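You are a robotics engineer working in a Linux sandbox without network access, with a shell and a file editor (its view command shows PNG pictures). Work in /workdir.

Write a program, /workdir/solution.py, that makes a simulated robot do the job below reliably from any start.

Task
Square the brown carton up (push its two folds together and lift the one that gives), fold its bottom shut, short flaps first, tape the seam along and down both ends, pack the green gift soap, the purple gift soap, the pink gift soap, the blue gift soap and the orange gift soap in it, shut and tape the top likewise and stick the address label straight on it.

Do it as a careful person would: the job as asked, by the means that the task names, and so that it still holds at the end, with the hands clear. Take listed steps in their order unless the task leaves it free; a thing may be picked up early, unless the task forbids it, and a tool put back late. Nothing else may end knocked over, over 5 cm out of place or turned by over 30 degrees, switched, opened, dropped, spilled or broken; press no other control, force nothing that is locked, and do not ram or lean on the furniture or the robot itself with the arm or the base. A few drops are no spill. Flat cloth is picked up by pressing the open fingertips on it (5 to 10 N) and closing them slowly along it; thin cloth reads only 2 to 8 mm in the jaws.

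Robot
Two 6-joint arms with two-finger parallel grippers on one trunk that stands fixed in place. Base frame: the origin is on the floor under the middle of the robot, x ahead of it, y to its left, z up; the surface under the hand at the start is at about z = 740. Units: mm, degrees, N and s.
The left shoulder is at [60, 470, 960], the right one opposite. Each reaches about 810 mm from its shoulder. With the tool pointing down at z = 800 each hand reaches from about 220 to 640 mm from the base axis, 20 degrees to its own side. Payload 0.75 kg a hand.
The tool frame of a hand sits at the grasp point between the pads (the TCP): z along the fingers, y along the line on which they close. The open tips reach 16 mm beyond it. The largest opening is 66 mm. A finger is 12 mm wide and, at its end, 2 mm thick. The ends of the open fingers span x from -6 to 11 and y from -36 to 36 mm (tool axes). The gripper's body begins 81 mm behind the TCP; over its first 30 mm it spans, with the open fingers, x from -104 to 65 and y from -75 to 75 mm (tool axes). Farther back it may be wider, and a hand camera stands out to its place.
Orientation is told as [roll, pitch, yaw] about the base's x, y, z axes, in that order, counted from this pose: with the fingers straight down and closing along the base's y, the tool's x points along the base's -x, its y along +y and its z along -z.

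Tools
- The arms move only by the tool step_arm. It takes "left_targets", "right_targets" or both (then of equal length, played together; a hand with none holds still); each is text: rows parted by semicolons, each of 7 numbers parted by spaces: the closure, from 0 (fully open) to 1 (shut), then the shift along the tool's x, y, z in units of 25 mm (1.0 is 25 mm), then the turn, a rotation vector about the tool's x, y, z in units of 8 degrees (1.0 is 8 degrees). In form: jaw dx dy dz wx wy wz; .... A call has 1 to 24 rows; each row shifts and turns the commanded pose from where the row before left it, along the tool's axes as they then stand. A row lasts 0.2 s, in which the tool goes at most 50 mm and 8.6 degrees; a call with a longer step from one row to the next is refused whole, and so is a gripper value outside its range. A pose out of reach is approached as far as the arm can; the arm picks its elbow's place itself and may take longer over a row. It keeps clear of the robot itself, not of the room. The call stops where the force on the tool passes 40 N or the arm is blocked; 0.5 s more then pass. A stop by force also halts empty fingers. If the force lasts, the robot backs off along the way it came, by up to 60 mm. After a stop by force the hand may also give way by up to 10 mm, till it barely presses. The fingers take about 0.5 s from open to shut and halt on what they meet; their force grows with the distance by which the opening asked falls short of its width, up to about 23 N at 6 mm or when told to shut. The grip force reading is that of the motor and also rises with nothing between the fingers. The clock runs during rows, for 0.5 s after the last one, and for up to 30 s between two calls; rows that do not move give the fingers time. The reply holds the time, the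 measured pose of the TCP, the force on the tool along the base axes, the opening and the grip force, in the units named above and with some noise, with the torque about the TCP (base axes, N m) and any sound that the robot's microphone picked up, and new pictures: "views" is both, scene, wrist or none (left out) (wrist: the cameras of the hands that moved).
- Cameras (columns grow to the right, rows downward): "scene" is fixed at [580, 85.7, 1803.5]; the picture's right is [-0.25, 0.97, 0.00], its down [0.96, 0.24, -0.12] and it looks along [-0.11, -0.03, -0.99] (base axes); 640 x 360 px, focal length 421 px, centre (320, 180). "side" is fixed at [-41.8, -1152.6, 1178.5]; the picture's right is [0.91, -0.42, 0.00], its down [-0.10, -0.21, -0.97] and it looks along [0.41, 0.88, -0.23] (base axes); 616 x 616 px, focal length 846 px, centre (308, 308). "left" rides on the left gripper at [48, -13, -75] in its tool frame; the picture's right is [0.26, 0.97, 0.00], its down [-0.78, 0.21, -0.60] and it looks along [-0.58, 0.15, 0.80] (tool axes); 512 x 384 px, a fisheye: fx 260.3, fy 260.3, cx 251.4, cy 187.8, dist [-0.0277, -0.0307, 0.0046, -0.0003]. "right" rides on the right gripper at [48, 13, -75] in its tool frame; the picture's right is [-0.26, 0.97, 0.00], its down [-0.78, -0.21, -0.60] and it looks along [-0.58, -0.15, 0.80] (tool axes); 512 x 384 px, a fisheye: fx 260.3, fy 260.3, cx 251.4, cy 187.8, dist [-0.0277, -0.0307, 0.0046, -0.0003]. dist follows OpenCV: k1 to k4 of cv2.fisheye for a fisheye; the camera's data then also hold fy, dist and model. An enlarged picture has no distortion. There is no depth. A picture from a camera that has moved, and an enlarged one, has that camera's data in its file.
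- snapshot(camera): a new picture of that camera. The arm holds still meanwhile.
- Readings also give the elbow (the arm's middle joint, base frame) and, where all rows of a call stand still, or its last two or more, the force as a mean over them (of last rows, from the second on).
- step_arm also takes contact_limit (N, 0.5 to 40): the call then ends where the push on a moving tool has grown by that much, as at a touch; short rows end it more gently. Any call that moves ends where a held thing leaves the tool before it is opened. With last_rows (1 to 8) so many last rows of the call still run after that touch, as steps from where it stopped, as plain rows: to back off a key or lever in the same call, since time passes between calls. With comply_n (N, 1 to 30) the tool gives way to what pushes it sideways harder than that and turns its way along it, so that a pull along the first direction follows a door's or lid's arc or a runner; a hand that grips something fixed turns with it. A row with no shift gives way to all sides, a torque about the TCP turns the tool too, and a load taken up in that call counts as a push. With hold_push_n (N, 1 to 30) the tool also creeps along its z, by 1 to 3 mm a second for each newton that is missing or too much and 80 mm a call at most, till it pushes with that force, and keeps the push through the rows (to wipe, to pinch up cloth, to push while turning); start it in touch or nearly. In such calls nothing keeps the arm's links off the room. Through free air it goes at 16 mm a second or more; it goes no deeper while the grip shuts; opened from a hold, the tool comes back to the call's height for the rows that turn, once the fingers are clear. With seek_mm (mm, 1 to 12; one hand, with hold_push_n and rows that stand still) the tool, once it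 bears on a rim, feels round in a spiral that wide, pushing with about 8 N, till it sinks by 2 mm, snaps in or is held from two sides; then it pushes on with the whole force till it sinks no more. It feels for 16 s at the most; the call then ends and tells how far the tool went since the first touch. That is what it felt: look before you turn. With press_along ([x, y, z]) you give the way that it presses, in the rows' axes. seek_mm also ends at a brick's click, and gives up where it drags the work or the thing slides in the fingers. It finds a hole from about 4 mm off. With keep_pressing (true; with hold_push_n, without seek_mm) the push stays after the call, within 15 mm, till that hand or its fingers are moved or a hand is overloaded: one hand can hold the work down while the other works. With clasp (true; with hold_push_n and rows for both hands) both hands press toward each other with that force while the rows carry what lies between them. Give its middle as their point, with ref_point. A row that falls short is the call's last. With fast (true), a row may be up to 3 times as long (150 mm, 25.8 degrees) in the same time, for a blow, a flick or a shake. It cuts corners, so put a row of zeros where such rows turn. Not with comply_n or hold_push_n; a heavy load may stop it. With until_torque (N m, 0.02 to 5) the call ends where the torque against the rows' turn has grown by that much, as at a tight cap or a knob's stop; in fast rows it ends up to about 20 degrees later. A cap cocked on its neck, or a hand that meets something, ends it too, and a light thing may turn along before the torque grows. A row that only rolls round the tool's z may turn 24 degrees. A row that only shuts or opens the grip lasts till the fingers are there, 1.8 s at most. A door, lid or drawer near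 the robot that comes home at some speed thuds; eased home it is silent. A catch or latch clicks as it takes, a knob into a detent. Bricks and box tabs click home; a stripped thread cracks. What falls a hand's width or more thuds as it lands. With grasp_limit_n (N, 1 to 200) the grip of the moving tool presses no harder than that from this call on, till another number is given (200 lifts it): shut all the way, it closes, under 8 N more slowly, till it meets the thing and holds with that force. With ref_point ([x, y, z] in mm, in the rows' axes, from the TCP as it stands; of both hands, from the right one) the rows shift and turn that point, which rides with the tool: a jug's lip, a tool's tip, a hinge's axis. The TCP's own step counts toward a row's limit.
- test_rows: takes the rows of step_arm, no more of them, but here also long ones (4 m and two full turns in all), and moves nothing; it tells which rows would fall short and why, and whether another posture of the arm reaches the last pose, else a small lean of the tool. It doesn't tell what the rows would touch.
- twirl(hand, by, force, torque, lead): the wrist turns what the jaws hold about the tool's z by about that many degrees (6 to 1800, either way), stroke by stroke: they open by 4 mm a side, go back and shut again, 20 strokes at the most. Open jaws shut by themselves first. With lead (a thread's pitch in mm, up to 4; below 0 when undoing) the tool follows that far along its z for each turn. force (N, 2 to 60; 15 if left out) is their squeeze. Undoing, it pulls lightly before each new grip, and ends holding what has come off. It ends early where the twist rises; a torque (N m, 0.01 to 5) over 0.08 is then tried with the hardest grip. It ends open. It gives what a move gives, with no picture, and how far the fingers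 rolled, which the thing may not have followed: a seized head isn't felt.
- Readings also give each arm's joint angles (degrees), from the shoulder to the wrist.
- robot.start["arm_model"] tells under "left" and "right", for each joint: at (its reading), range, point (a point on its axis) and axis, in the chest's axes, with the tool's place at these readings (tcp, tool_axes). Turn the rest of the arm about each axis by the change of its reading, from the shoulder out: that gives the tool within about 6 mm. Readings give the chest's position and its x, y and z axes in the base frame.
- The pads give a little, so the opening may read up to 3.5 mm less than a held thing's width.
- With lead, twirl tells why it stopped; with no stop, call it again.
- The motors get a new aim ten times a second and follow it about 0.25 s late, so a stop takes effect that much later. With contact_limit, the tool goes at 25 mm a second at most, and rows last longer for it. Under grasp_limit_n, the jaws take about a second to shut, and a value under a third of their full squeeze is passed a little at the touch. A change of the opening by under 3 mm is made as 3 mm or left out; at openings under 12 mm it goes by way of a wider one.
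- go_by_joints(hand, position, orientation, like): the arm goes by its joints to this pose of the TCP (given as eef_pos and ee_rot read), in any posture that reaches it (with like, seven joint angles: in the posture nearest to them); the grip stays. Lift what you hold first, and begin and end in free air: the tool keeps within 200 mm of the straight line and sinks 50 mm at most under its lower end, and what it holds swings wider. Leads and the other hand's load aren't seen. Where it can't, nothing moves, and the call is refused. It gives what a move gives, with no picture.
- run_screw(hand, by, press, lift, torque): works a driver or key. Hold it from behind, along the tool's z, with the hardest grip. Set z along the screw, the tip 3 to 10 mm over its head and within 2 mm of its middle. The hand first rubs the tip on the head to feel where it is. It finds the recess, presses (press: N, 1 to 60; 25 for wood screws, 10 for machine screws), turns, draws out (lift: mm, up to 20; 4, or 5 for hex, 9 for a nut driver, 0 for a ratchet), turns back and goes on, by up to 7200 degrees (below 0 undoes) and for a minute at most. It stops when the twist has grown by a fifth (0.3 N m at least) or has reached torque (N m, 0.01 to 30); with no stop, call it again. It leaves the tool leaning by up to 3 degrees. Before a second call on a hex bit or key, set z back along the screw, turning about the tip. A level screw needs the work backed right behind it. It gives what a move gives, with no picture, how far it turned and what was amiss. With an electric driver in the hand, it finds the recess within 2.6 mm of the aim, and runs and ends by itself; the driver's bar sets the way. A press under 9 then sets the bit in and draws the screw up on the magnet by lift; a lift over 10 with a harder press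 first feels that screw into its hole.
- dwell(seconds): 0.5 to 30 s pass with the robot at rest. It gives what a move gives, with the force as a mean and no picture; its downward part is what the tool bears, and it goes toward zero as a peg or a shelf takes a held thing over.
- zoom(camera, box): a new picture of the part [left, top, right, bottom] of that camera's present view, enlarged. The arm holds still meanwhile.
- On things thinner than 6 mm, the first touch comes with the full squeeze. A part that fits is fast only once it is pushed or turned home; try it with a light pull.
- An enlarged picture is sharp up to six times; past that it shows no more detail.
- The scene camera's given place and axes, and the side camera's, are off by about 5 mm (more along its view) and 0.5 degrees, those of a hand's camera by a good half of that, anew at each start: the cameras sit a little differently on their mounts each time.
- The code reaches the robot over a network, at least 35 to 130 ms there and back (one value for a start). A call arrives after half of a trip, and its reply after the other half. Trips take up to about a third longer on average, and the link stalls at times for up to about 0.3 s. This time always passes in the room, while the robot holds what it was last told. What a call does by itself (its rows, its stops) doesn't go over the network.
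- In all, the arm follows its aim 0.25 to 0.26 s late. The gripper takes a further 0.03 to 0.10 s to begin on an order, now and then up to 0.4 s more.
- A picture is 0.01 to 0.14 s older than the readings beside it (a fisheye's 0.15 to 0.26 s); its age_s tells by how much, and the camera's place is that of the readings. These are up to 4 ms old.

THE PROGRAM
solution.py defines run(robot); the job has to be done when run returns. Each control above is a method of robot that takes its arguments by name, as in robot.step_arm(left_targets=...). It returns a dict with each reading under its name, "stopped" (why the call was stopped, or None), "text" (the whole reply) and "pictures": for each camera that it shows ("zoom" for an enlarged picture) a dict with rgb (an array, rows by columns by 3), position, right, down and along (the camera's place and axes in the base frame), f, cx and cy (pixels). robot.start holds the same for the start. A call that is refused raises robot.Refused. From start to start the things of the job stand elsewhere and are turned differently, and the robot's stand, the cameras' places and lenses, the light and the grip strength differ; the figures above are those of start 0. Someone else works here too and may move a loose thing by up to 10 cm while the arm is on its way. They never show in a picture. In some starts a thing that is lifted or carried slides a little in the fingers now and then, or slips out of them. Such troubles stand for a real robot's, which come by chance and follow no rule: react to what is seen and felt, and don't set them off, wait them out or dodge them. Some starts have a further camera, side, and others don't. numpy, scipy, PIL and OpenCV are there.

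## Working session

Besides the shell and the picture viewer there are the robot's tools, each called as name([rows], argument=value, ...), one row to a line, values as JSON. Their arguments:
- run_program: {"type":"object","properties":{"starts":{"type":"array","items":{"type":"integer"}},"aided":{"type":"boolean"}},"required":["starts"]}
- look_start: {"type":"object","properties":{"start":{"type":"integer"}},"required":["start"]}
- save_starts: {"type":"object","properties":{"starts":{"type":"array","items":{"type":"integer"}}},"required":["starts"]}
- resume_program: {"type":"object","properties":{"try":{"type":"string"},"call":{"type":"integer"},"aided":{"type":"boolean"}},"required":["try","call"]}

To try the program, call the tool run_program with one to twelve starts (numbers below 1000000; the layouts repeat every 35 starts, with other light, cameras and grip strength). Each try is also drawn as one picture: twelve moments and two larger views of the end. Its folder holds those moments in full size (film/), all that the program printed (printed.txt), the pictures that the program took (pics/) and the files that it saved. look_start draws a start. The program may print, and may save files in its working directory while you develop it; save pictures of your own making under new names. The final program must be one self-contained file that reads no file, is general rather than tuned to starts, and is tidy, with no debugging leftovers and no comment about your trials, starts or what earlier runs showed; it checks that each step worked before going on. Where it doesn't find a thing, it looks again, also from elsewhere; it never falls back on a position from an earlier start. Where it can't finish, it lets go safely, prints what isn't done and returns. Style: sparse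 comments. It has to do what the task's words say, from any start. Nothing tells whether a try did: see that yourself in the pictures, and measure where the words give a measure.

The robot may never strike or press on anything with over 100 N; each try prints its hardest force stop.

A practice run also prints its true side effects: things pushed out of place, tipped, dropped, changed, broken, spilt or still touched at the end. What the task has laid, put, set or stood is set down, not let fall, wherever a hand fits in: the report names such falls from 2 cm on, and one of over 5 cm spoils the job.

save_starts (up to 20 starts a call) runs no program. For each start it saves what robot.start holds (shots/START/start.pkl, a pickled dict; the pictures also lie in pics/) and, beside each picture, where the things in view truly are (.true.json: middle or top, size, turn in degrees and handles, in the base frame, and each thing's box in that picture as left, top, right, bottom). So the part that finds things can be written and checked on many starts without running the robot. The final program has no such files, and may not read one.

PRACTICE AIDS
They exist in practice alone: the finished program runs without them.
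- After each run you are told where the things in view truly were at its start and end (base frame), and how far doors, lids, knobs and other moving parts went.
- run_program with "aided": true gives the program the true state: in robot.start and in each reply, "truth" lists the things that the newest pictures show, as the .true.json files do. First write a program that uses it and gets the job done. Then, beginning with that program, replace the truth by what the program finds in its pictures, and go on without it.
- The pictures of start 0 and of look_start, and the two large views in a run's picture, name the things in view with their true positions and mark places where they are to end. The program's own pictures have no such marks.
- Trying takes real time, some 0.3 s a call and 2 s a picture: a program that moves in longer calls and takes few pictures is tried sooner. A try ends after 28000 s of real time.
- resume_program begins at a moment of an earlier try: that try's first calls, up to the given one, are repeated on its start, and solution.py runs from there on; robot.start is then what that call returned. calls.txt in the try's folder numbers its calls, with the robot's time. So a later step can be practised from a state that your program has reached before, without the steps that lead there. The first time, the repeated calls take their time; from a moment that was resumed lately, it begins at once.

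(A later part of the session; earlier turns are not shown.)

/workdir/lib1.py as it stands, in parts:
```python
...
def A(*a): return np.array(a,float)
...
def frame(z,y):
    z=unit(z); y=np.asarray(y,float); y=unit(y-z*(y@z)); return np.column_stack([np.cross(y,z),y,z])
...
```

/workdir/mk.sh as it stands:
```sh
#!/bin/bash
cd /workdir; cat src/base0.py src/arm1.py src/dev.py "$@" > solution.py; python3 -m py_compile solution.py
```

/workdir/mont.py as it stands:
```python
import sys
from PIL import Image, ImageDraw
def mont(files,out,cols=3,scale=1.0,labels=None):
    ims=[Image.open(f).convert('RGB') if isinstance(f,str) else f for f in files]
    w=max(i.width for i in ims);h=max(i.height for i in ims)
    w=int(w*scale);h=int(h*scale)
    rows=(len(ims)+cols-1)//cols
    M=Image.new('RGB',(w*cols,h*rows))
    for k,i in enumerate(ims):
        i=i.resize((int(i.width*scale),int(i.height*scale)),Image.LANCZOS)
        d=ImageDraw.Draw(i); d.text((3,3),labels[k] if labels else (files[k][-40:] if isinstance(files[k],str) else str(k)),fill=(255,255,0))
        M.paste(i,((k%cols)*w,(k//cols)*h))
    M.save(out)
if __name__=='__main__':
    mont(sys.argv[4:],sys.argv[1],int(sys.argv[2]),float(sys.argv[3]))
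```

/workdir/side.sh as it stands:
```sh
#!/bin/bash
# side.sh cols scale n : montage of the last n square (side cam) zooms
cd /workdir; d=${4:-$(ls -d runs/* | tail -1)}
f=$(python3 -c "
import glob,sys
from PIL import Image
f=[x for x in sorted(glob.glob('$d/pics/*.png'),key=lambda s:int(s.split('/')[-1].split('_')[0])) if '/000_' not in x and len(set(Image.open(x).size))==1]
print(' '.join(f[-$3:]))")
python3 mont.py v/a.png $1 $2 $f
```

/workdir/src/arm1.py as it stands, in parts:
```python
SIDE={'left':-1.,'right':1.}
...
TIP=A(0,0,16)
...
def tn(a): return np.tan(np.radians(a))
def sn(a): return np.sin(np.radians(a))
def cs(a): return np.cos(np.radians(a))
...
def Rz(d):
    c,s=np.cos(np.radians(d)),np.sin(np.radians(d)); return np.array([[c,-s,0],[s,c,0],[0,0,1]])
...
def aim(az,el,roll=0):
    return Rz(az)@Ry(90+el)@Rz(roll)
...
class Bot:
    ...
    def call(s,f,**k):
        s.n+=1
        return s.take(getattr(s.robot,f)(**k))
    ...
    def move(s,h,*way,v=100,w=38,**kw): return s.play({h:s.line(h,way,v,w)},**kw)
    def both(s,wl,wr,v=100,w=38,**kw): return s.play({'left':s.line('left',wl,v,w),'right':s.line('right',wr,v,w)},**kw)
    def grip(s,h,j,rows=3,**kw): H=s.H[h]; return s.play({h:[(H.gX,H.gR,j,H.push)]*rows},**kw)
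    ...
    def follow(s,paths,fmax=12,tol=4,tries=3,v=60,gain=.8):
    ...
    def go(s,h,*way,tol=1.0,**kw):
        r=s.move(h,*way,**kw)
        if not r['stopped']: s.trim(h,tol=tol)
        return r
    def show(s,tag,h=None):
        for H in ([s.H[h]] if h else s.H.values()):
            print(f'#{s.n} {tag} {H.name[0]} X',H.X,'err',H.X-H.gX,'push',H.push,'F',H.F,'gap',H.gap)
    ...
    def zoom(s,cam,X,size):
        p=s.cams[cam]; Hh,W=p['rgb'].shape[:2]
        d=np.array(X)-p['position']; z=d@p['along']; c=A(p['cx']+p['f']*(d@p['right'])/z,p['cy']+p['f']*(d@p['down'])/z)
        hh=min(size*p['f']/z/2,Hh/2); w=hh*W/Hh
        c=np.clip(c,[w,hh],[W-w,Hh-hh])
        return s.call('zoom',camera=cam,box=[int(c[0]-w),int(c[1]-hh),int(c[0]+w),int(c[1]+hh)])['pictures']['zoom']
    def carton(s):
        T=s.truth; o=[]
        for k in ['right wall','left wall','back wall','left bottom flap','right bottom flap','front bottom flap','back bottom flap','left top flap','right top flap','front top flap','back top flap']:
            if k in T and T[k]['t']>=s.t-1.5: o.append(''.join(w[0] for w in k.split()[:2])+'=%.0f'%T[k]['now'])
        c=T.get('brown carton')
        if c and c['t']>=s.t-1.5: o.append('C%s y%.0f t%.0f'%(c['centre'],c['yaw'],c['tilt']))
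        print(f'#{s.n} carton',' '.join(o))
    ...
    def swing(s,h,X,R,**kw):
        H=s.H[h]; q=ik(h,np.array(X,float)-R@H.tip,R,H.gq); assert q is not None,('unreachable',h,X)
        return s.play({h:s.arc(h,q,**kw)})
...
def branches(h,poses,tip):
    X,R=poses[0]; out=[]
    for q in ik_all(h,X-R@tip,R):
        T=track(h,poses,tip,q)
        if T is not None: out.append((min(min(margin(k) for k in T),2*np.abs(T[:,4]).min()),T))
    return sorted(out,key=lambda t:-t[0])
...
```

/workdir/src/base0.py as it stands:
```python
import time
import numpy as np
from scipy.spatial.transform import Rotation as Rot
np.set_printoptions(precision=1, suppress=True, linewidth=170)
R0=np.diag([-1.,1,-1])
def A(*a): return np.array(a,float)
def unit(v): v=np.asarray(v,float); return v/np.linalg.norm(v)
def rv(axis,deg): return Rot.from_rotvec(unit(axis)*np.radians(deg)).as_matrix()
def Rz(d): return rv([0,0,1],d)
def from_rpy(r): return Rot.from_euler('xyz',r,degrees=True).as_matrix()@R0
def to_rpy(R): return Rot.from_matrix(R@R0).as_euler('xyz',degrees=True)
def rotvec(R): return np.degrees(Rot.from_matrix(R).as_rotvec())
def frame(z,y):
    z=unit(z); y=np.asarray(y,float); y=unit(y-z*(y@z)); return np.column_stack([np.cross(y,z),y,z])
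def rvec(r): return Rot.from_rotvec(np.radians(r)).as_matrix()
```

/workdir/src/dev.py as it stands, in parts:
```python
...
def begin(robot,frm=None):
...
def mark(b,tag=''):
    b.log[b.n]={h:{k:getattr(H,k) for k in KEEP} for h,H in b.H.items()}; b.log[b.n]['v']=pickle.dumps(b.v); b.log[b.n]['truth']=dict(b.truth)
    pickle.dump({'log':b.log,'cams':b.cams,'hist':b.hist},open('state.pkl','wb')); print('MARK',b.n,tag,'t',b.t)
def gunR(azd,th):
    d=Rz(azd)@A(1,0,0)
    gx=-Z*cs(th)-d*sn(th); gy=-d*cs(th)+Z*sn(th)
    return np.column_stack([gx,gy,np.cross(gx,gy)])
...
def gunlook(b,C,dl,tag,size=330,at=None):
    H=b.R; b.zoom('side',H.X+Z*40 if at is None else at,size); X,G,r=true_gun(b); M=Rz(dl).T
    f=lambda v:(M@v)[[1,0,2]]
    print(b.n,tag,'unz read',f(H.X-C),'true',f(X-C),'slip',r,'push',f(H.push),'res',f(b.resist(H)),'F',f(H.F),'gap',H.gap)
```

resume_program(try="055_start20", call=315, aided=true)

```text
start 20: the program ran to its end; ended at 450 s after 15 calls; force stops 0; side effects: tape gun is still touched; parcel back bottom is still touched; parcel front bottom is still touched; picture: runs/056_start20/film.png
truly, at the start (base frame, mm): brown carton middle [478.0, 74.0, 742.0], turned -85.0 degrees; green gift soap middle [615.0, 306.0, 764.0], turned 100.0 degrees; brown carton inside top [438.0, 70.0, 818.0], turned -85.0 degrees; purple gift soap middle [602.0, 415.0, 764.0], turned 93.0 degrees; pink gift soap middle [531.0, 296.0, 764.0], turned 95.0 degrees; blue gift soap middle [517.0, 405.0, 764.0], turned 102.0 degrees; orange gift soap middle [440.0, 340.0, 764.0], turned 99.0 degrees; address label middle [372.0, -438.0, 824.0], turned -89.0 degrees; brown carton back bottom flap middle [408.0, -83.0, 751.0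], turned to 0.0 degrees (shut 90.0, open 0.0); brown carton right bottom flap middle [415.0, -118.0, 744.0], turned to -0.0 degrees (shut 90.0, open 0.0); brown carton front bottom flap middle [394.0, 66.0, 742.0], turned to 0.0 degrees (shut 90.0, open 0.0); brown carton back wall middle [491.0, -76.0, 751.0], turned to 178.0 degrees (shut 90.0, open 0.0); brown carton left bottom flap middle [395.0, 101.0, 748.0], turned to 0.0 degrees (shut 90.0, open 0.0); brown carton right wall middle [495.0, -111.0, 744.0], turned to 2.0 degrees (shut 90.0, open 0.0); soap board middle [524.0, 351.0, 744.0], turned 97.0 degrees; brown carton left wall middle [474.0, 109.0, 748.0], turned to 2.0 degrees (shut 90.0, open 0.0)
truly, at the end (base frame, mm): brown carton middle [327.0, -28.0, 862.0], turned -84.0 degrees; green gift soap middle [615.0, 306.0, 764.0], turned 100.0 degrees; brown carton inside top [403.0, -19.0, 901.0], turned -84.0 degrees; purple gift soap middle [602.0, 415.0, 764.0], turned 93.0 degrees; pink gift soap middle [531.0, 296.0, 764.0], turned 95.0 degrees; blue gift soap middle [517.0, 405.0, 764.0], turned 102.0 degrees; orange gift soap middle [440.0, 340.0, 764.0], turned 99.0 degrees; address label middle [371.0, -439.0, 824.0], turned -89.0 degrees; brown carton left bottom flap middle [394.0, 51.0, 903.0], turned to 90.8 degrees (shut 90.0, open 0.0); brown carton left wall middle [391.0, 89.0, 861.0], turned to 87.4 degrees (shut 90.0, open 0.0); red tape gun middle [429.0, -286.0, 916.0], turned 99.0 degrees; brown carton front bottom flap middle [365.0, -23.0, 907.0], turned to 90.3 degrees (shut 90.0, open 0.0); brown carton back bottom flap middle [442.0, -21.0, 908.0], turned to 89.0 degrees (shut 90.0, open 0.0); brown carton back wall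 middle [480.0, -17.0, 862.0], turned to 92.6 degrees (shut 90.0, open 0.0); brown carton left top flap middle [391.0, 89.0, 781.0], turned to 0.0 degrees (shut 90.0, open 0.0); brown carton right bottom flap middle [413.0, -95.0, 902.0], turned to 92.4 degrees (shut 90.0, open 0.0)
truly, parts that move: brown carton back bottom flap turns from 90 (shut) to 0 (open) degrees: 0 at the start, 0 to 89 on the way, 89 at the end; brown carton right bottom flap turns from 90 (shut) to 0 (open) degrees: -0 at the start, -0 to 92.4 on the way, 92.4 at the end; brown carton front bottom flap turns from 90 (shut) to 0 (open) degrees: 0 at the start, 0 to 90.3 on the way, 90.3 at the end; brown carton back wall turns from 90 (shut) to 0 (open) degrees: 178 at the start, 92.6 to 178 on the way, 92.6 at the end; brown carton left bottom flap turns from 90 (shut) to 0 (open) degrees: 0 at the start, 0 to 90.8 on the way, 90.8 at the end; brown carton right wall turns from 90 (shut) to 0 (open) degrees: 2 at the start, 2 to 2 on the way, 2 at the end; brown carton left wall turns from 90 (shut) to 0 (open) degrees: 2 at the start, 2 to 87.4 on the way, 87.4 at the end; brown carton left top flap turns from 90 (shut) to 0 (open) degrees: 0 at the start, 0 to 0 on the way, 0 at the end
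-20 [array([  35.6,  -12. ,  121.1,  -24.1,   22.8, -121.9]), array([ 35.6, -12. , 121.1, 155.9, -22.8,  58.1])]
-30 [array([  25.9,  -13.7,  128.9,   21.4,   11.4, -164.2]), array([  25.9,  -13.7,  128.9, -158.6,  -11.4,   15.8])]
-40 [array([ 16.2, -11.8, 135.5,  92.8,  17.6, 126.4]), array([ 16.2, -11.8, 135.5, -87.2, -17.6, -53.6])]
-50 [array([  7.6,  -5.8, 140.3, 113.4,  33.2, 106.4]), array([  7.6,  -5.8, 140.3, -66.6, -33.2, -73.6])]
-60 [array([  0.9,   4.1, 143. , 120.7,  49.5,  98.2]), array([  0.9,   4.1, 143. , -59.3, -49.5, -81.8])]
-70 [array([ -3.6,  16.9, 143.2, 123.8,  64.9,  93.4]), array([ -3.6,  16.9, 143.2, -56.2, -64.9, -86.6])]
-80 [array([ -5.7,  30.9, 140.9, 124.9,  78.7,  90.9]), array([ -5.7,  30.9, 140.9, -55.1, -78.7, -89.1])]
[ -7.5 -16.6 128.6  78.6  46.9 144.1]
321 near unz read [-149.9    0.5  114.5] true [-150.8   -8.7  105.5] slip [-2.6 -1.9  2.5] push [0. 0. 0.] res [ 0.6  0.2 -0. ] F [1.5 0.5 2.4] gap 21.7
MARK 321  t 442.6
324 press unz read [-123.8    1.7  113. ] true [-128.1   -9.2   96.8] slip [-3.5 -2.5  4.8] push [4. 0. 0.] res [ 0.  -2.2  2.9] F [-6.3  6.2 -6.8] gap 21.8
326 125 unz read [-122.1    0.9  119.6] true [-129.    -9.8  101. ] slip [-3.1 -2.5  5.7] push [4. 0. 0.] res [-5.9 -8.   9.1] F [ -5.2   2.4 -15. ] gap 22.1
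328 135 unz read [-121.9   -1.1  129.6] true [-129.   -11.2  109.4] slip [-3.1 -2.4  6.2] push [4. 0. 0.] res [-4.6 -6.5  7.6] F [ -4.1   3.5 -15.2] gap 22.1
330 145 unz read [-121.8   -0.7  139.3] true [-129.   -11.2  118.4] slip [-3.2 -2.5  6.3] push [4. 0. 0.] res [-5.5 -8.1  8.5] F [ -5.5   2.1 -13.4] gap 22.1
#330 carton lw=87 bw=93 lb=91 rb=92 fb=90 bb=89 lt=0 C[327.0, -28.0, 862.0] y-84 t90
MARK 330  t 450.0
```

```bash
cd /workdir && ./side.sh 3 0.6 5
```

```text
(no output)
```

View /workdir/v/a.png

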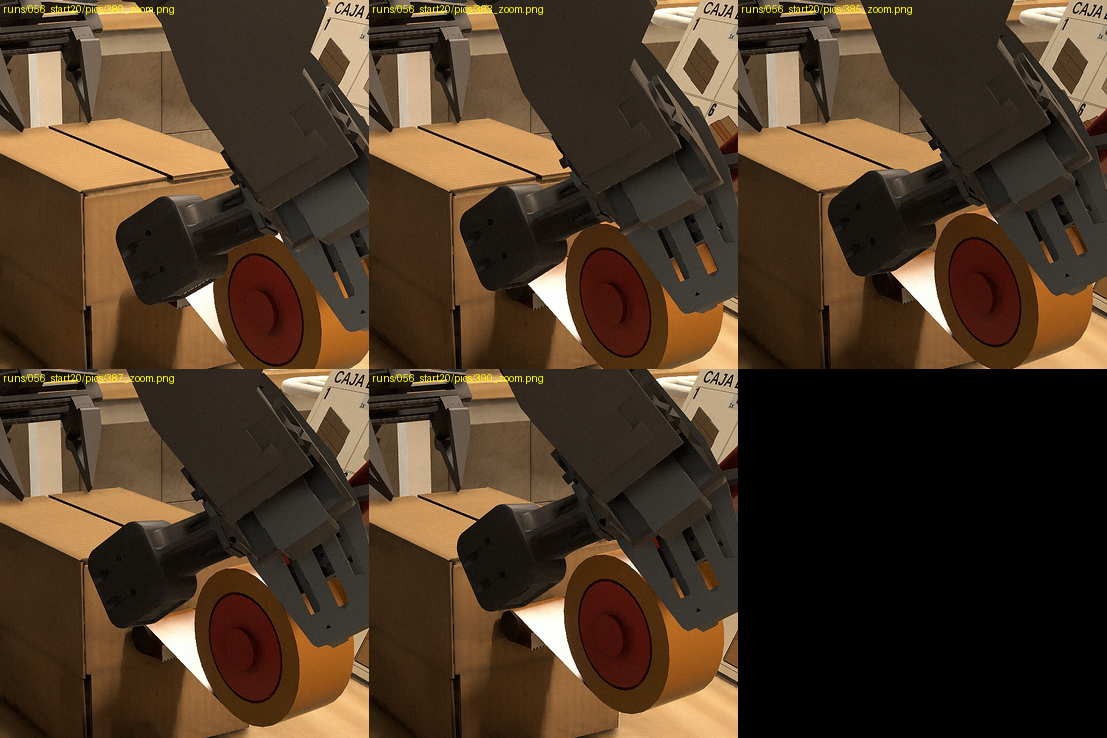

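```bash
cd /workdir && cat > src/e2.py <<'EOF'
def run(robot):
    b=begin(robot,('056_start20',330)); H=b.R; Gt=b.v['G']
    C=A(403,-22,740); dl=6; u=Rz(dl)@A(0,1,0); n=Rz(dl)@A(1,0,0)
    def look(tag): gunlook(b,C,dl,tag,220,C-u*120+Z*160)
    def P(a,z): return C+u*a+Z*z+n*10
    def R(th): return gunR(dl+90,th)@Gt.T
    for z in (155,165,175,183,191,199):
        b.move('right',(P(-120,z),),v=20); look(z)
    b.carton(); mark(b)
EOF
./mk.sh src/e2.py; rm -f v/a.png
```

```text
(no output)
```

resume_program(try="056_start20", call=330, aided=true)

```text
start 20: the program ran to its end; ended at 458 s after 12 calls; force stops 0; side effects: tape gun is still touched; parcel back bottom is still touched; parcel front bottom is still touched; picture: runs/057_start20/film.png
truly, at the start (base frame, mm): brown carton middle [478.0, 74.0, 742.0], turned -85.0 degrees; green gift soap middle [615.0, 306.0, 764.0], turned 100.0 degrees; brown carton inside top [438.0, 70.0, 818.0], turned -85.0 degrees; purple gift soap middle [602.0, 415.0, 764.0], turned 93.0 degrees; pink gift soap middle [531.0, 296.0, 764.0], turned 95.0 degrees; blue gift soap middle [517.0, 405.0, 764.0], turned 102.0 degrees; orange gift soap middle [440.0, 340.0, 764.0], turned 99.0 degrees; address label middle [372.0, -438.0, 824.0], turned -89.0 degrees; brown carton back bottom flap middle [408.0, -83.0, 751.0], turned to 0.0 degrees (shut 90.0, open 0.0); brown carton right bottom flap middle [415.0, -118.0, 744.0], turned to -0.0 degrees (shut 90.0, open 0.0); brown carton front bottom flap middle [394.0, 66.0, 742.0], turned to 0.0 degrees (shut 90.0, open 0.0); brown carton back wall middle [491.0, -76.0, 751.0], turned to 178.0 degrees (shut 90.0, open 0.0); brown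 carton left bottom flap middle [395.0, 101.0, 748.0], turned to 0.0 degrees (shut 90.0, open 0.0); brown carton right wall middle [495.0, -111.0, 744.0], turned to 2.0 degrees (shut 90.0, open 0.0); soap board middle [524.0, 351.0, 744.0], turned 97.0 degrees; brown carton left wall middle [474.0, 109.0, 748.0], turned to 2.0 degrees (shut 90.0, open 0.0)
truly, at the end (base frame, mm): brown carton middle [327.0, -27.0, 862.0], turned -84.0 degrees; green gift soap middle [615.0, 306.0, 764.0], turned 100.0 degrees; brown carton inside top [403.0, -19.0, 901.0], turned -84.0 degrees; purple gift soap middle [602.0, 415.0, 764.0], turned 93.0 degrees; pink gift soap middle [531.0, 296.0, 764.0], turned 95.0 degrees; blue gift soap middle [517.0, 405.0, 764.0], turned 102.0 degrees; orange gift soap middle [440.0, 340.0, 764.0], turned 99.0 degrees; address label middle [371.0, -439.0, 824.0], turned -89.0 degrees; brown carton left bottom flap middle [394.0, 51.0, 903.0], turned to 90.8 degrees (shut 90.0, open 0.0); brown carton left wall middle [391.0, 89.0, 861.0], turned to 87.5 degrees (shut 90.0, open 0.0); red tape gun middle [435.0, -279.0, 974.0], turned 101.0 degrees; brown carton front bottom flap middle [365.0, -23.0, 907.0], turned to 90.3 degrees (shut 90.0, open 0.0); brown carton back bottom flap middle [442.0, -21.0, 908.0], turned to 89.2 degrees (shut 90.0, open 0.0); brown carton back wall middle [480.0, -17.0, 862.0], turned to 92.5 degrees (shut 90.0, open 0.0); brown carton left top flap middle [391.0, 89.0, 781.0], turned to 0.0 degrees (shut 90.0, open 0.0); brown carton right bottom flap middle [413.0, -95.0, 902.0], turned to 92.4 degrees (shut 90.0, open 0.0)
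truly, parts that move: brown carton back bottom flap turns from 90 (shut) to 0 (open) degrees: 0 at the start, 0 to 89.2 on the way, 89.2 at the end; brown carton right bottom flap turns from 90 (shut) to 0 (open) degrees: -0 at the start, -0 to 92.4 on the way, 92.4 at the end; brown carton front bottom flap turns from 90 (shut) to 0 (open) degrees: 0 at the start, 0 to 90.3 on the way, 90.3 at the end; brown carton back wall turns from 90 (shut) to 0 (open) degrees: 178 at the start, 92.5 to 178 on the way, 92.5 at the end; brown carton left bottom flap turns from 90 (shut) to 0 (open) degrees: 0 at the start, 0 to 90.8 on the way, 90.8 at the end; brown carton right wall turns from 90 (shut) to 0 (open) degrees: 2 at the start, 2 to 2 on the way, 2 at the end; brown carton left wall turns from 90 (shut) to 0 (open) degrees: 2 at the start, 2 to 87.5 on the way, 87.5 at the end; brown carton left top flap turns from 90 (shut) to 0 (open) degrees: 0 at the start, 0 to 0 on the way, 0 at the end
332 155 unz read [-121.1    7.1  149.1] true [-129.    -5.5  128.6] slip [-3.7 -3.1  6.1] push [4. 0. 0.] res [-6.3 -8.5  8.8] F [ -3.8   1.2 -14.4] gap 22.3
334 165 unz read [-119.7    6.6  160.7] true [-128.9   -6.5  138.6] slip [-3.7 -3.1  6.7] push [4. 0. 0.] res [-7.1 -9.7  9. ] F [ -4.9   2.7 -14.2] gap 22.3
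336 175 unz read [-119.8    5.8  170.5] true [-127.9   -6.4  148.6] slip [-3.5 -3.1  6.5] push [4. 0. 0.] res [ -7.4 -10.2   9.3] F [ -4.7   3.2 -12.8] gap 22.3
NOTE 337 heard: rip
338 183 unz read [-119.4    6.7  179.4] true [-128.9   -3.3  156.7] slip [-2.3 -2.7  7. ] push [4. 0. 0.] res [-6.6 -9.2  7.9] F [ -4.6   3.1 -13.2] gap 22.3
340 191 unz read [-119.1    5.8  187.6] true [-128.2   -8.8  165.9] slip [-4.2 -3.8  6.6] push [4. 0. 0.] res [-6.7 -9.2  7.9] F [ -3.6   4.2 -13.4] gap 22.3
NOTE 341 heard: rip
342 199 unz read [-112.6    5.6  204.4] true [-121.1   -8.6  181. ] slip [-3.8 -3.6  6.9] push [4. 0. 0.] res [-3.7 -2.9  1.7] F [ -2.8   3.4 -11. ] gap 22.4
#342 carton lw=88 bw=92 lb=91 rb=92 fb=90 bb=89 lt=0 C[327.0, -27.0, 862.0] y-84 t90
MARK 342  t 457.6
```

```bash
cd /workdir && ./side.sh 3 0.6 6
```

```text
(no output)
```

View /workdir/v/a.png

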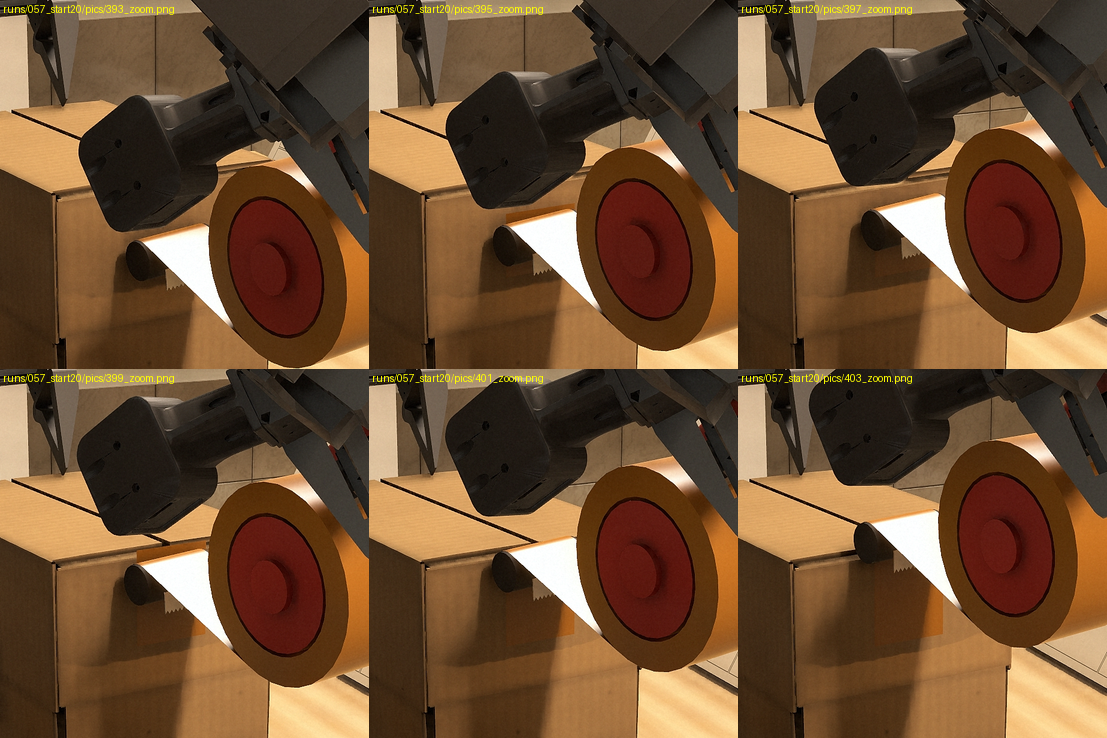

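```bash
cd /workdir
cat src/base0.py src/arm1.py > lib1.py; cat > t4.py <<'EOF'
from lib1 import *
def gunR(azd,th):
    d=Rz(azd)@A(1,0,0)
    gx=-Z*cs(th)-d*sn(th); gy=-d*cs(th)+Z*sn(th)
    return np.column_stack([gx,gy,np.cross(gx,gy)])
def stroke(top):
    P=[(-126,top-z,-60) for z in (55,25,0)]+[(-113-13*cs(a),top+13*sn(a),-60+a*.5) for a in np.linspace(0,90,9)[1:]]
    P+=[(a,top+13,np.interp(a,[-113,113],[-15,15])) for a in np.linspace(-113,113,12)[1:]]
    P+=[(113+13*sn(a),top+13*cs(a),15+a*.5) for a in np.linspace(0,90,9)[1:]]+[(126,top-z,60) for z in (25,50)]+[(126,top-50,t) for t in (50,40,30)]
    return P
for el,roll in ((57,0),(57,180),(45,0),(70,0),(70,180),(90,180),(112,180),(112,0)):
    Gt=aim(0,el,roll).T; tip=Gt@A(195,-33,0); print('grip',el,roll)
    for dl in (0,15,30,45,60,75,90):
        o=[]
        for C in (A(370,-60,0),A(370,30,0),A(440,-60,0),A(440,30,0)):
            u=Rz(dl)@A(0,1,0)
            for top in (909,835):
                poses=[(C+u*a+Z*z,gunR(dl+90,th)@Gt.T) for a,z,th in stroke(top)]
                br=branches('right',poses,tip); o.append('%4.0f'%br[0][0] if br else '   x')
        print('  ',dl,' '.join(o))
EOF
python3 t4.py
```

```text
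grip 57 0
   0    x    x    x    x    x    x    x    x
   15    x    x    x    x    x    x    x    x
   30    x    x    x    x    x    x    x    x
   45  -60  -73    x    x  -54  -69    x    x
   60  -61  -81  -50  -66    x    x    x    x
   75    x    x    x    x    x    x    x    x
   90    x    x    x    x    x    x    x    x
grip 57 180
   0    x    x    x    x    x    x    x    x
   15    x    x    x    x    x    x    x    x
   30    x    x    x    x    x    x    x    x
   45   20   14    x    x   18   10    x    x
   60    9    1    2   -6    x    x    x    x
   75    x    x    x    x    x    x    x    x
   90    x    x    x    x    x    x    x    x
grip 45 0
   0    x    x    x    x    x    x    x    x
   15    x    x    x    x    x    x    x    x
   30    x    x    x    x    x    x    x    x
   45    x  -57    x    x    x  -51    x    x
   60    x    x    x    x    x    x    x    x
   75    x    x    x    x    x    x    x    x
   90    x    x    x    x    x    x    x    x
grip 70 0
   0    x    x    x    x    x    x    x    x
   15    x    x    x    x    x    x    x    x
   30    x    x    x    x    x    x    x    x
   45  -79  -97    x    x  -77  -94    x    x
   60  -89  -82  -76  -92    x    x    x    x
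   75    x    x    x    x    x    x    x    x
   90    x    x    x    x    x    x    x    x
grip 70 180
   0    x    x    x    x    x    x    x    x
   15    x    x    x    x    x    x    x    x
   30    x    x    x    x    x    x    x    x
   45   11   20    x    x   13   14    x    x
   60   10    9   14    5    x    x    x    x
   75    x    x    x    x    x    x    x    x
   90    x    x    x    x    x    x    x    x
grip 90 180
   0    x    x    x    x    x    x    x    x
   15    x    x    x    x    x    x    x    x
   30   18   10    x    x   17    9    x    x
   45   33   23   17    9   26   16   17    9
   60   23   13   19    9   10    1    5   -5
   75    5   -5   -8    x    x    x    x    x
   90    x    x    x    x    x    x    x    x
grip 112 180
   0    x    x    x    x    x    x    x    x
   15    8   -1    x    x    4   -5    x    x
   30   19    9    1   -9   21   12   -4    x
   45   30   18   20   11   24   13   19    9
   60   23   11   18    7   13    2    8   -3
   75   11    1    4   -7   -7    x    x    x
   90  -12    x    x    x    x    x    x    x
grip 112 0
   0    x    x    x    x    x    x    x    x
   15    9   -1    x    x    4   -5    x    x
   30    4    4    1   -9   -1   -1   -4    x
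   45  -32  -29   -5   -5  -21  -20  -29  -26
   60  -11  -11  -14  -13    1    0   -4   -4
   75   10    1    4   -7   -7    x    x    x
   90  -12    x    x    x    x    x    x    x
```

```bash
cd /workdir
cat > src/e2.py <<'EOF'
def run(robot):
    b=begin(robot,('043_start20',175)); b.R.tip=TIP
    C=A(430,-19,740); dl=49; u=Rz(dl)@A(0,1,0); n=Rz(dl)@A(1,0,0)
    def look(tag):
        b.zoom('side',C+[0,0,190],400); b.zoom('scene',C+[0,0,190],300); b.carton(); b.show(tag)
    def pose(h,a,off=3):
        s=-SIDE[h]; inw=-s*u; l=np.interp(a,[40,100,150],[52,42,36])
        X=C+s*u*111+n*20+Z*163+l*(inw*sn(a)+Z*cs(a))+off*(-inw*cs(a)+Z*sn(a))
        ln,lo=(15,np.interp(a,[0,80,150],[3,10,3])) if h=='right' else (10,np.interp(a,[0,90,150],[25,20,5]))
        return X,frame(-Z+tn(ln)*n+tn(lo)*inw,u)
    def sweep(a0,a1,k): return {h:[pose(h,a) for a in np.linspace(a0,a1,k+1)[1:]] for h in SIDE}
    X,R=pose('left',0,off=30); b.swing('left',X+u*40+Z*60,R); b.grip('left',1); b.go('left',(X,))
    X,R=pose('right',0,off=20); b.grip('right',1); b.move('right',(X-u*20-n*50+Z*50,R),(X-n*30,R),(X,R)); mark(b)
    b.follow(sweep(-15,45,4)); look(45); b.follow(sweep(45,90,3)); look(90); b.follow(sweep(90,155,4),tol=6); look(155)
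    b.call('dwell',seconds=8); b.both(*[[pose(h,a)+(None,O) for a in (140,120,100,80,60)] for h in SIDE]); look(0); mark(b)
EOF
./mk.sh src/e2.py; rm -f v/a.png
```

```text
(no output)
```

resume_program(try="043_start20", call=175, aided=true)

```text
start 20: the program ran to its end; ended at 281 s after 48 calls; force stops 1, the hardest at 45 N; side effects: none; picture: runs/058_start20/film.png
truly, at the start (base frame, mm): brown carton middle [478.0, 74.0, 742.0], turned -85.0 degrees; green gift soap middle [615.0, 306.0, 764.0], turned 100.0 degrees; brown carton inside top [438.0, 70.0, 818.0], turned -85.0 degrees; purple gift soap middle [602.0, 415.0, 764.0], turned 93.0 degrees; pink gift soap middle [531.0, 296.0, 764.0], turned 95.0 degrees; blue gift soap middle [517.0, 405.0, 764.0], turned 102.0 degrees; orange gift soap middle [440.0, 340.0, 764.0], turned 99.0 degrees; address label middle [372.0, -438.0, 824.0], turned -89.0 degrees; brown carton back bottom flap middle [408.0, -83.0, 751.0], turned to 0.0 degrees (shut 90.0, open 0.0); brown carton right bottom flap middle [415.0, -118.0, 744.0], turned to -0.0 degrees (shut 90.0, open 0.0); brown carton front bottom flap middle [394.0, 66.0, 742.0], turned to 0.0 degrees (shut 90.0, open 0.0); brown carton back wall middle [491.0, -76.0, 751.0], turned to 178.0 degrees (shut 90.0, open 0.0); brown carton left bottom flap middle [395.0, 101.0, 748.0], turned to 0.0 degrees (shut 90.0, open 0.0); brown carton right wall middle [495.0, -111.0, 744.0], turned to 2.0 degrees (shut 90.0, open 0.0); soap board middle [524.0, 351.0, 744.0], turned 97.0 degrees; brown carton left wall middle [474.0, 109.0, 748.0], turned to 2.0 degrees (shut 90.0, open 0.0)
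truly, at the end (base frame, mm): brown carton middle [488.0, 34.0, 861.0], turned 137.0 degrees; green gift soap middle [615.0, 306.0, 764.0], turned 100.0 degrees; brown carton inside top [435.0, -22.0, 901.0], turned 137.0 degrees; purple gift soap middle [602.0, 415.0, 764.0], turned 93.0 degrees; pink gift soap middle [531.0, 296.0, 764.0], turned 95.0 degrees; blue gift soap middle [517.0, 405.0, 764.0], turned 102.0 degrees; orange gift soap middle [440.0, 340.0, 764.0], turned 99.0 degrees; address label middle [372.0, -438.0, 824.0], turned -89.0 degrees; brown carton left bottom flap middle [488.0, -69.0, 905.0], turned to 87.2 degrees (shut 90.0, open 0.0); brown carton right bottom flap middle [378.0, 30.0, 909.0], turned to 81.9 degrees (shut 90.0, open 0.0); brown carton front bottom flap middle [489.0, 34.0, 945.0], turned to -1.5 degrees (shut 90.0, open 0.0); brown carton right wall middle [352.0, 57.0, 861.0], turned to 87.4 degrees (shut 90.0, open 0.0); brown carton left wall middle [514.0, -97.0, 861.0], turned to 87.4 degrees (shut 90.0, open 0.0); brown carton back bottom flap middle [377.0, -74.0, 945.0], turned to -1.4 degrees (shut 90.0, open 0.0); brown carton back wall middle [378.0, -74.0, 861.0], turned to 92.6 degrees (shut 90.0, open 0.0); brown carton left top flap middle [514.0, -97.0, 782.0], turned to 0.0 degrees (shut 90.0, open 0.0)
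truly, parts that move: brown carton back bottom flap turns from 90 (shut) to 0 (open) degrees: 0 at the start, -4 to 7.4 on the way, -1.4 at the end; brown carton right bottom flap turns from 90 (shut) to 0 (open) degrees: -0 at the start, -1.6 to 135.8 on the way, 81.9 at the end; brown carton front bottom flap turns from 90 (shut) to 0 (open) degrees: 0 at the start, -3.4 to 0.6 on the way, -1.5 at the end; brown carton back wall turns from 90 (shut) to 0 (open) degrees: 178 at the start, 45 to 178 on the way, 92.6 at the end; brown carton left bottom flap turns from 90 (shut) to 0 (open) degrees: 0 at the start, 0 to 144.1 on the way, 87.2 at the end; brown carton right wall turns from 90 (shut) to 0 (open) degrees: 2 at the start, 2 to 135 on the way, 87.4 at the end; brown carton left wall turns from 90 (shut) to 0 (open) degrees: 2 at the start, 2 to 135 on the way, 87.4 at the end; brown carton back top flap turns from 90 (shut) to 0 (open) degrees: 0 at the start, 0 to 0.3 on the way, 0.3 at the end
MARK 182  t 239.9
#194 carton rw=84 lw=84 bw=96 lb=35 rb=40 fb=-1 bb=-2 lt=0 C[487.0, 32.0, 861.0] y138 t90
#194 45 l X [386.3  46.6 944.1] err [1.2 0.1 2.8] push [ 4.3 -2.2 -6.9] F [-4.3  2.8  4.9] gap 0.0
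#194 45 r X [510.8 -64.7 941.9] err [  9.7 -10.3   0.6] push [ -0.4   3.3 -11.5] F [8.7 0.6 1.8] gap 0.0
#205 carton rw=87 lw=87 bw=93 lb=102 rb=82 fb=-2 bb=-1 lt=0 C[482.0, 39.0, 861.0] y138 t90
#205 90 l X [394.9  39.8 913.5] err [ 2.6 -0.5  7.5] push [-1.  -0.8  0.9] F [-0.4  3.2  5.9] gap 0.0
#205 90 r X [488.1 -40.4 898.5] err [-5.8  7.7 -7.5] push [ 2.1  3.5 -4.7] F [-10.7  -7.5   0.8] gap 0.0
#219 carton rw=87 lw=87 bw=93 lb=144 rb=136 fb=-2 lt=0 rt=-0 C[480.0, 38.0, 861.0] y138 t90
#219 155 l X [376.8  52.2 882.1] err [ 3.9 -5.  10.5] push [-0.4 -0.  -1.3] F [ 2.5 -3.9  2.7] gap 0.0
#219 155 r X [509.2 -55.5 879.6] err [-4.2  9.5  8. ] push [-0.8 -3.8 11.3] F [0.4 6.  3.7] gap 0.0
#223 carton rw=87 lw=87 bw=93 lb=87 rb=82 fb=-2 bb=-1 lt=0 C[488.0, 34.0, 861.0] y137 t90
#223 0 l X [390.3  43.5 934.8] err [0.3 1.3 4.9] push [0. 0. 0.] F [ 10.1 -15.4   0.5] gap 0.0
#223 0 r X [497.1 -50.5 930.3] err [ 0.8 -0.4  0.4] push [0. 0. 0.] F [ 4.   2.6 -5.7] gap 0.0
MARK 223  t 281.1
```

```bash
cd /workdir && ./side.sh 4 0.5 4
```

```text
(no output)
```

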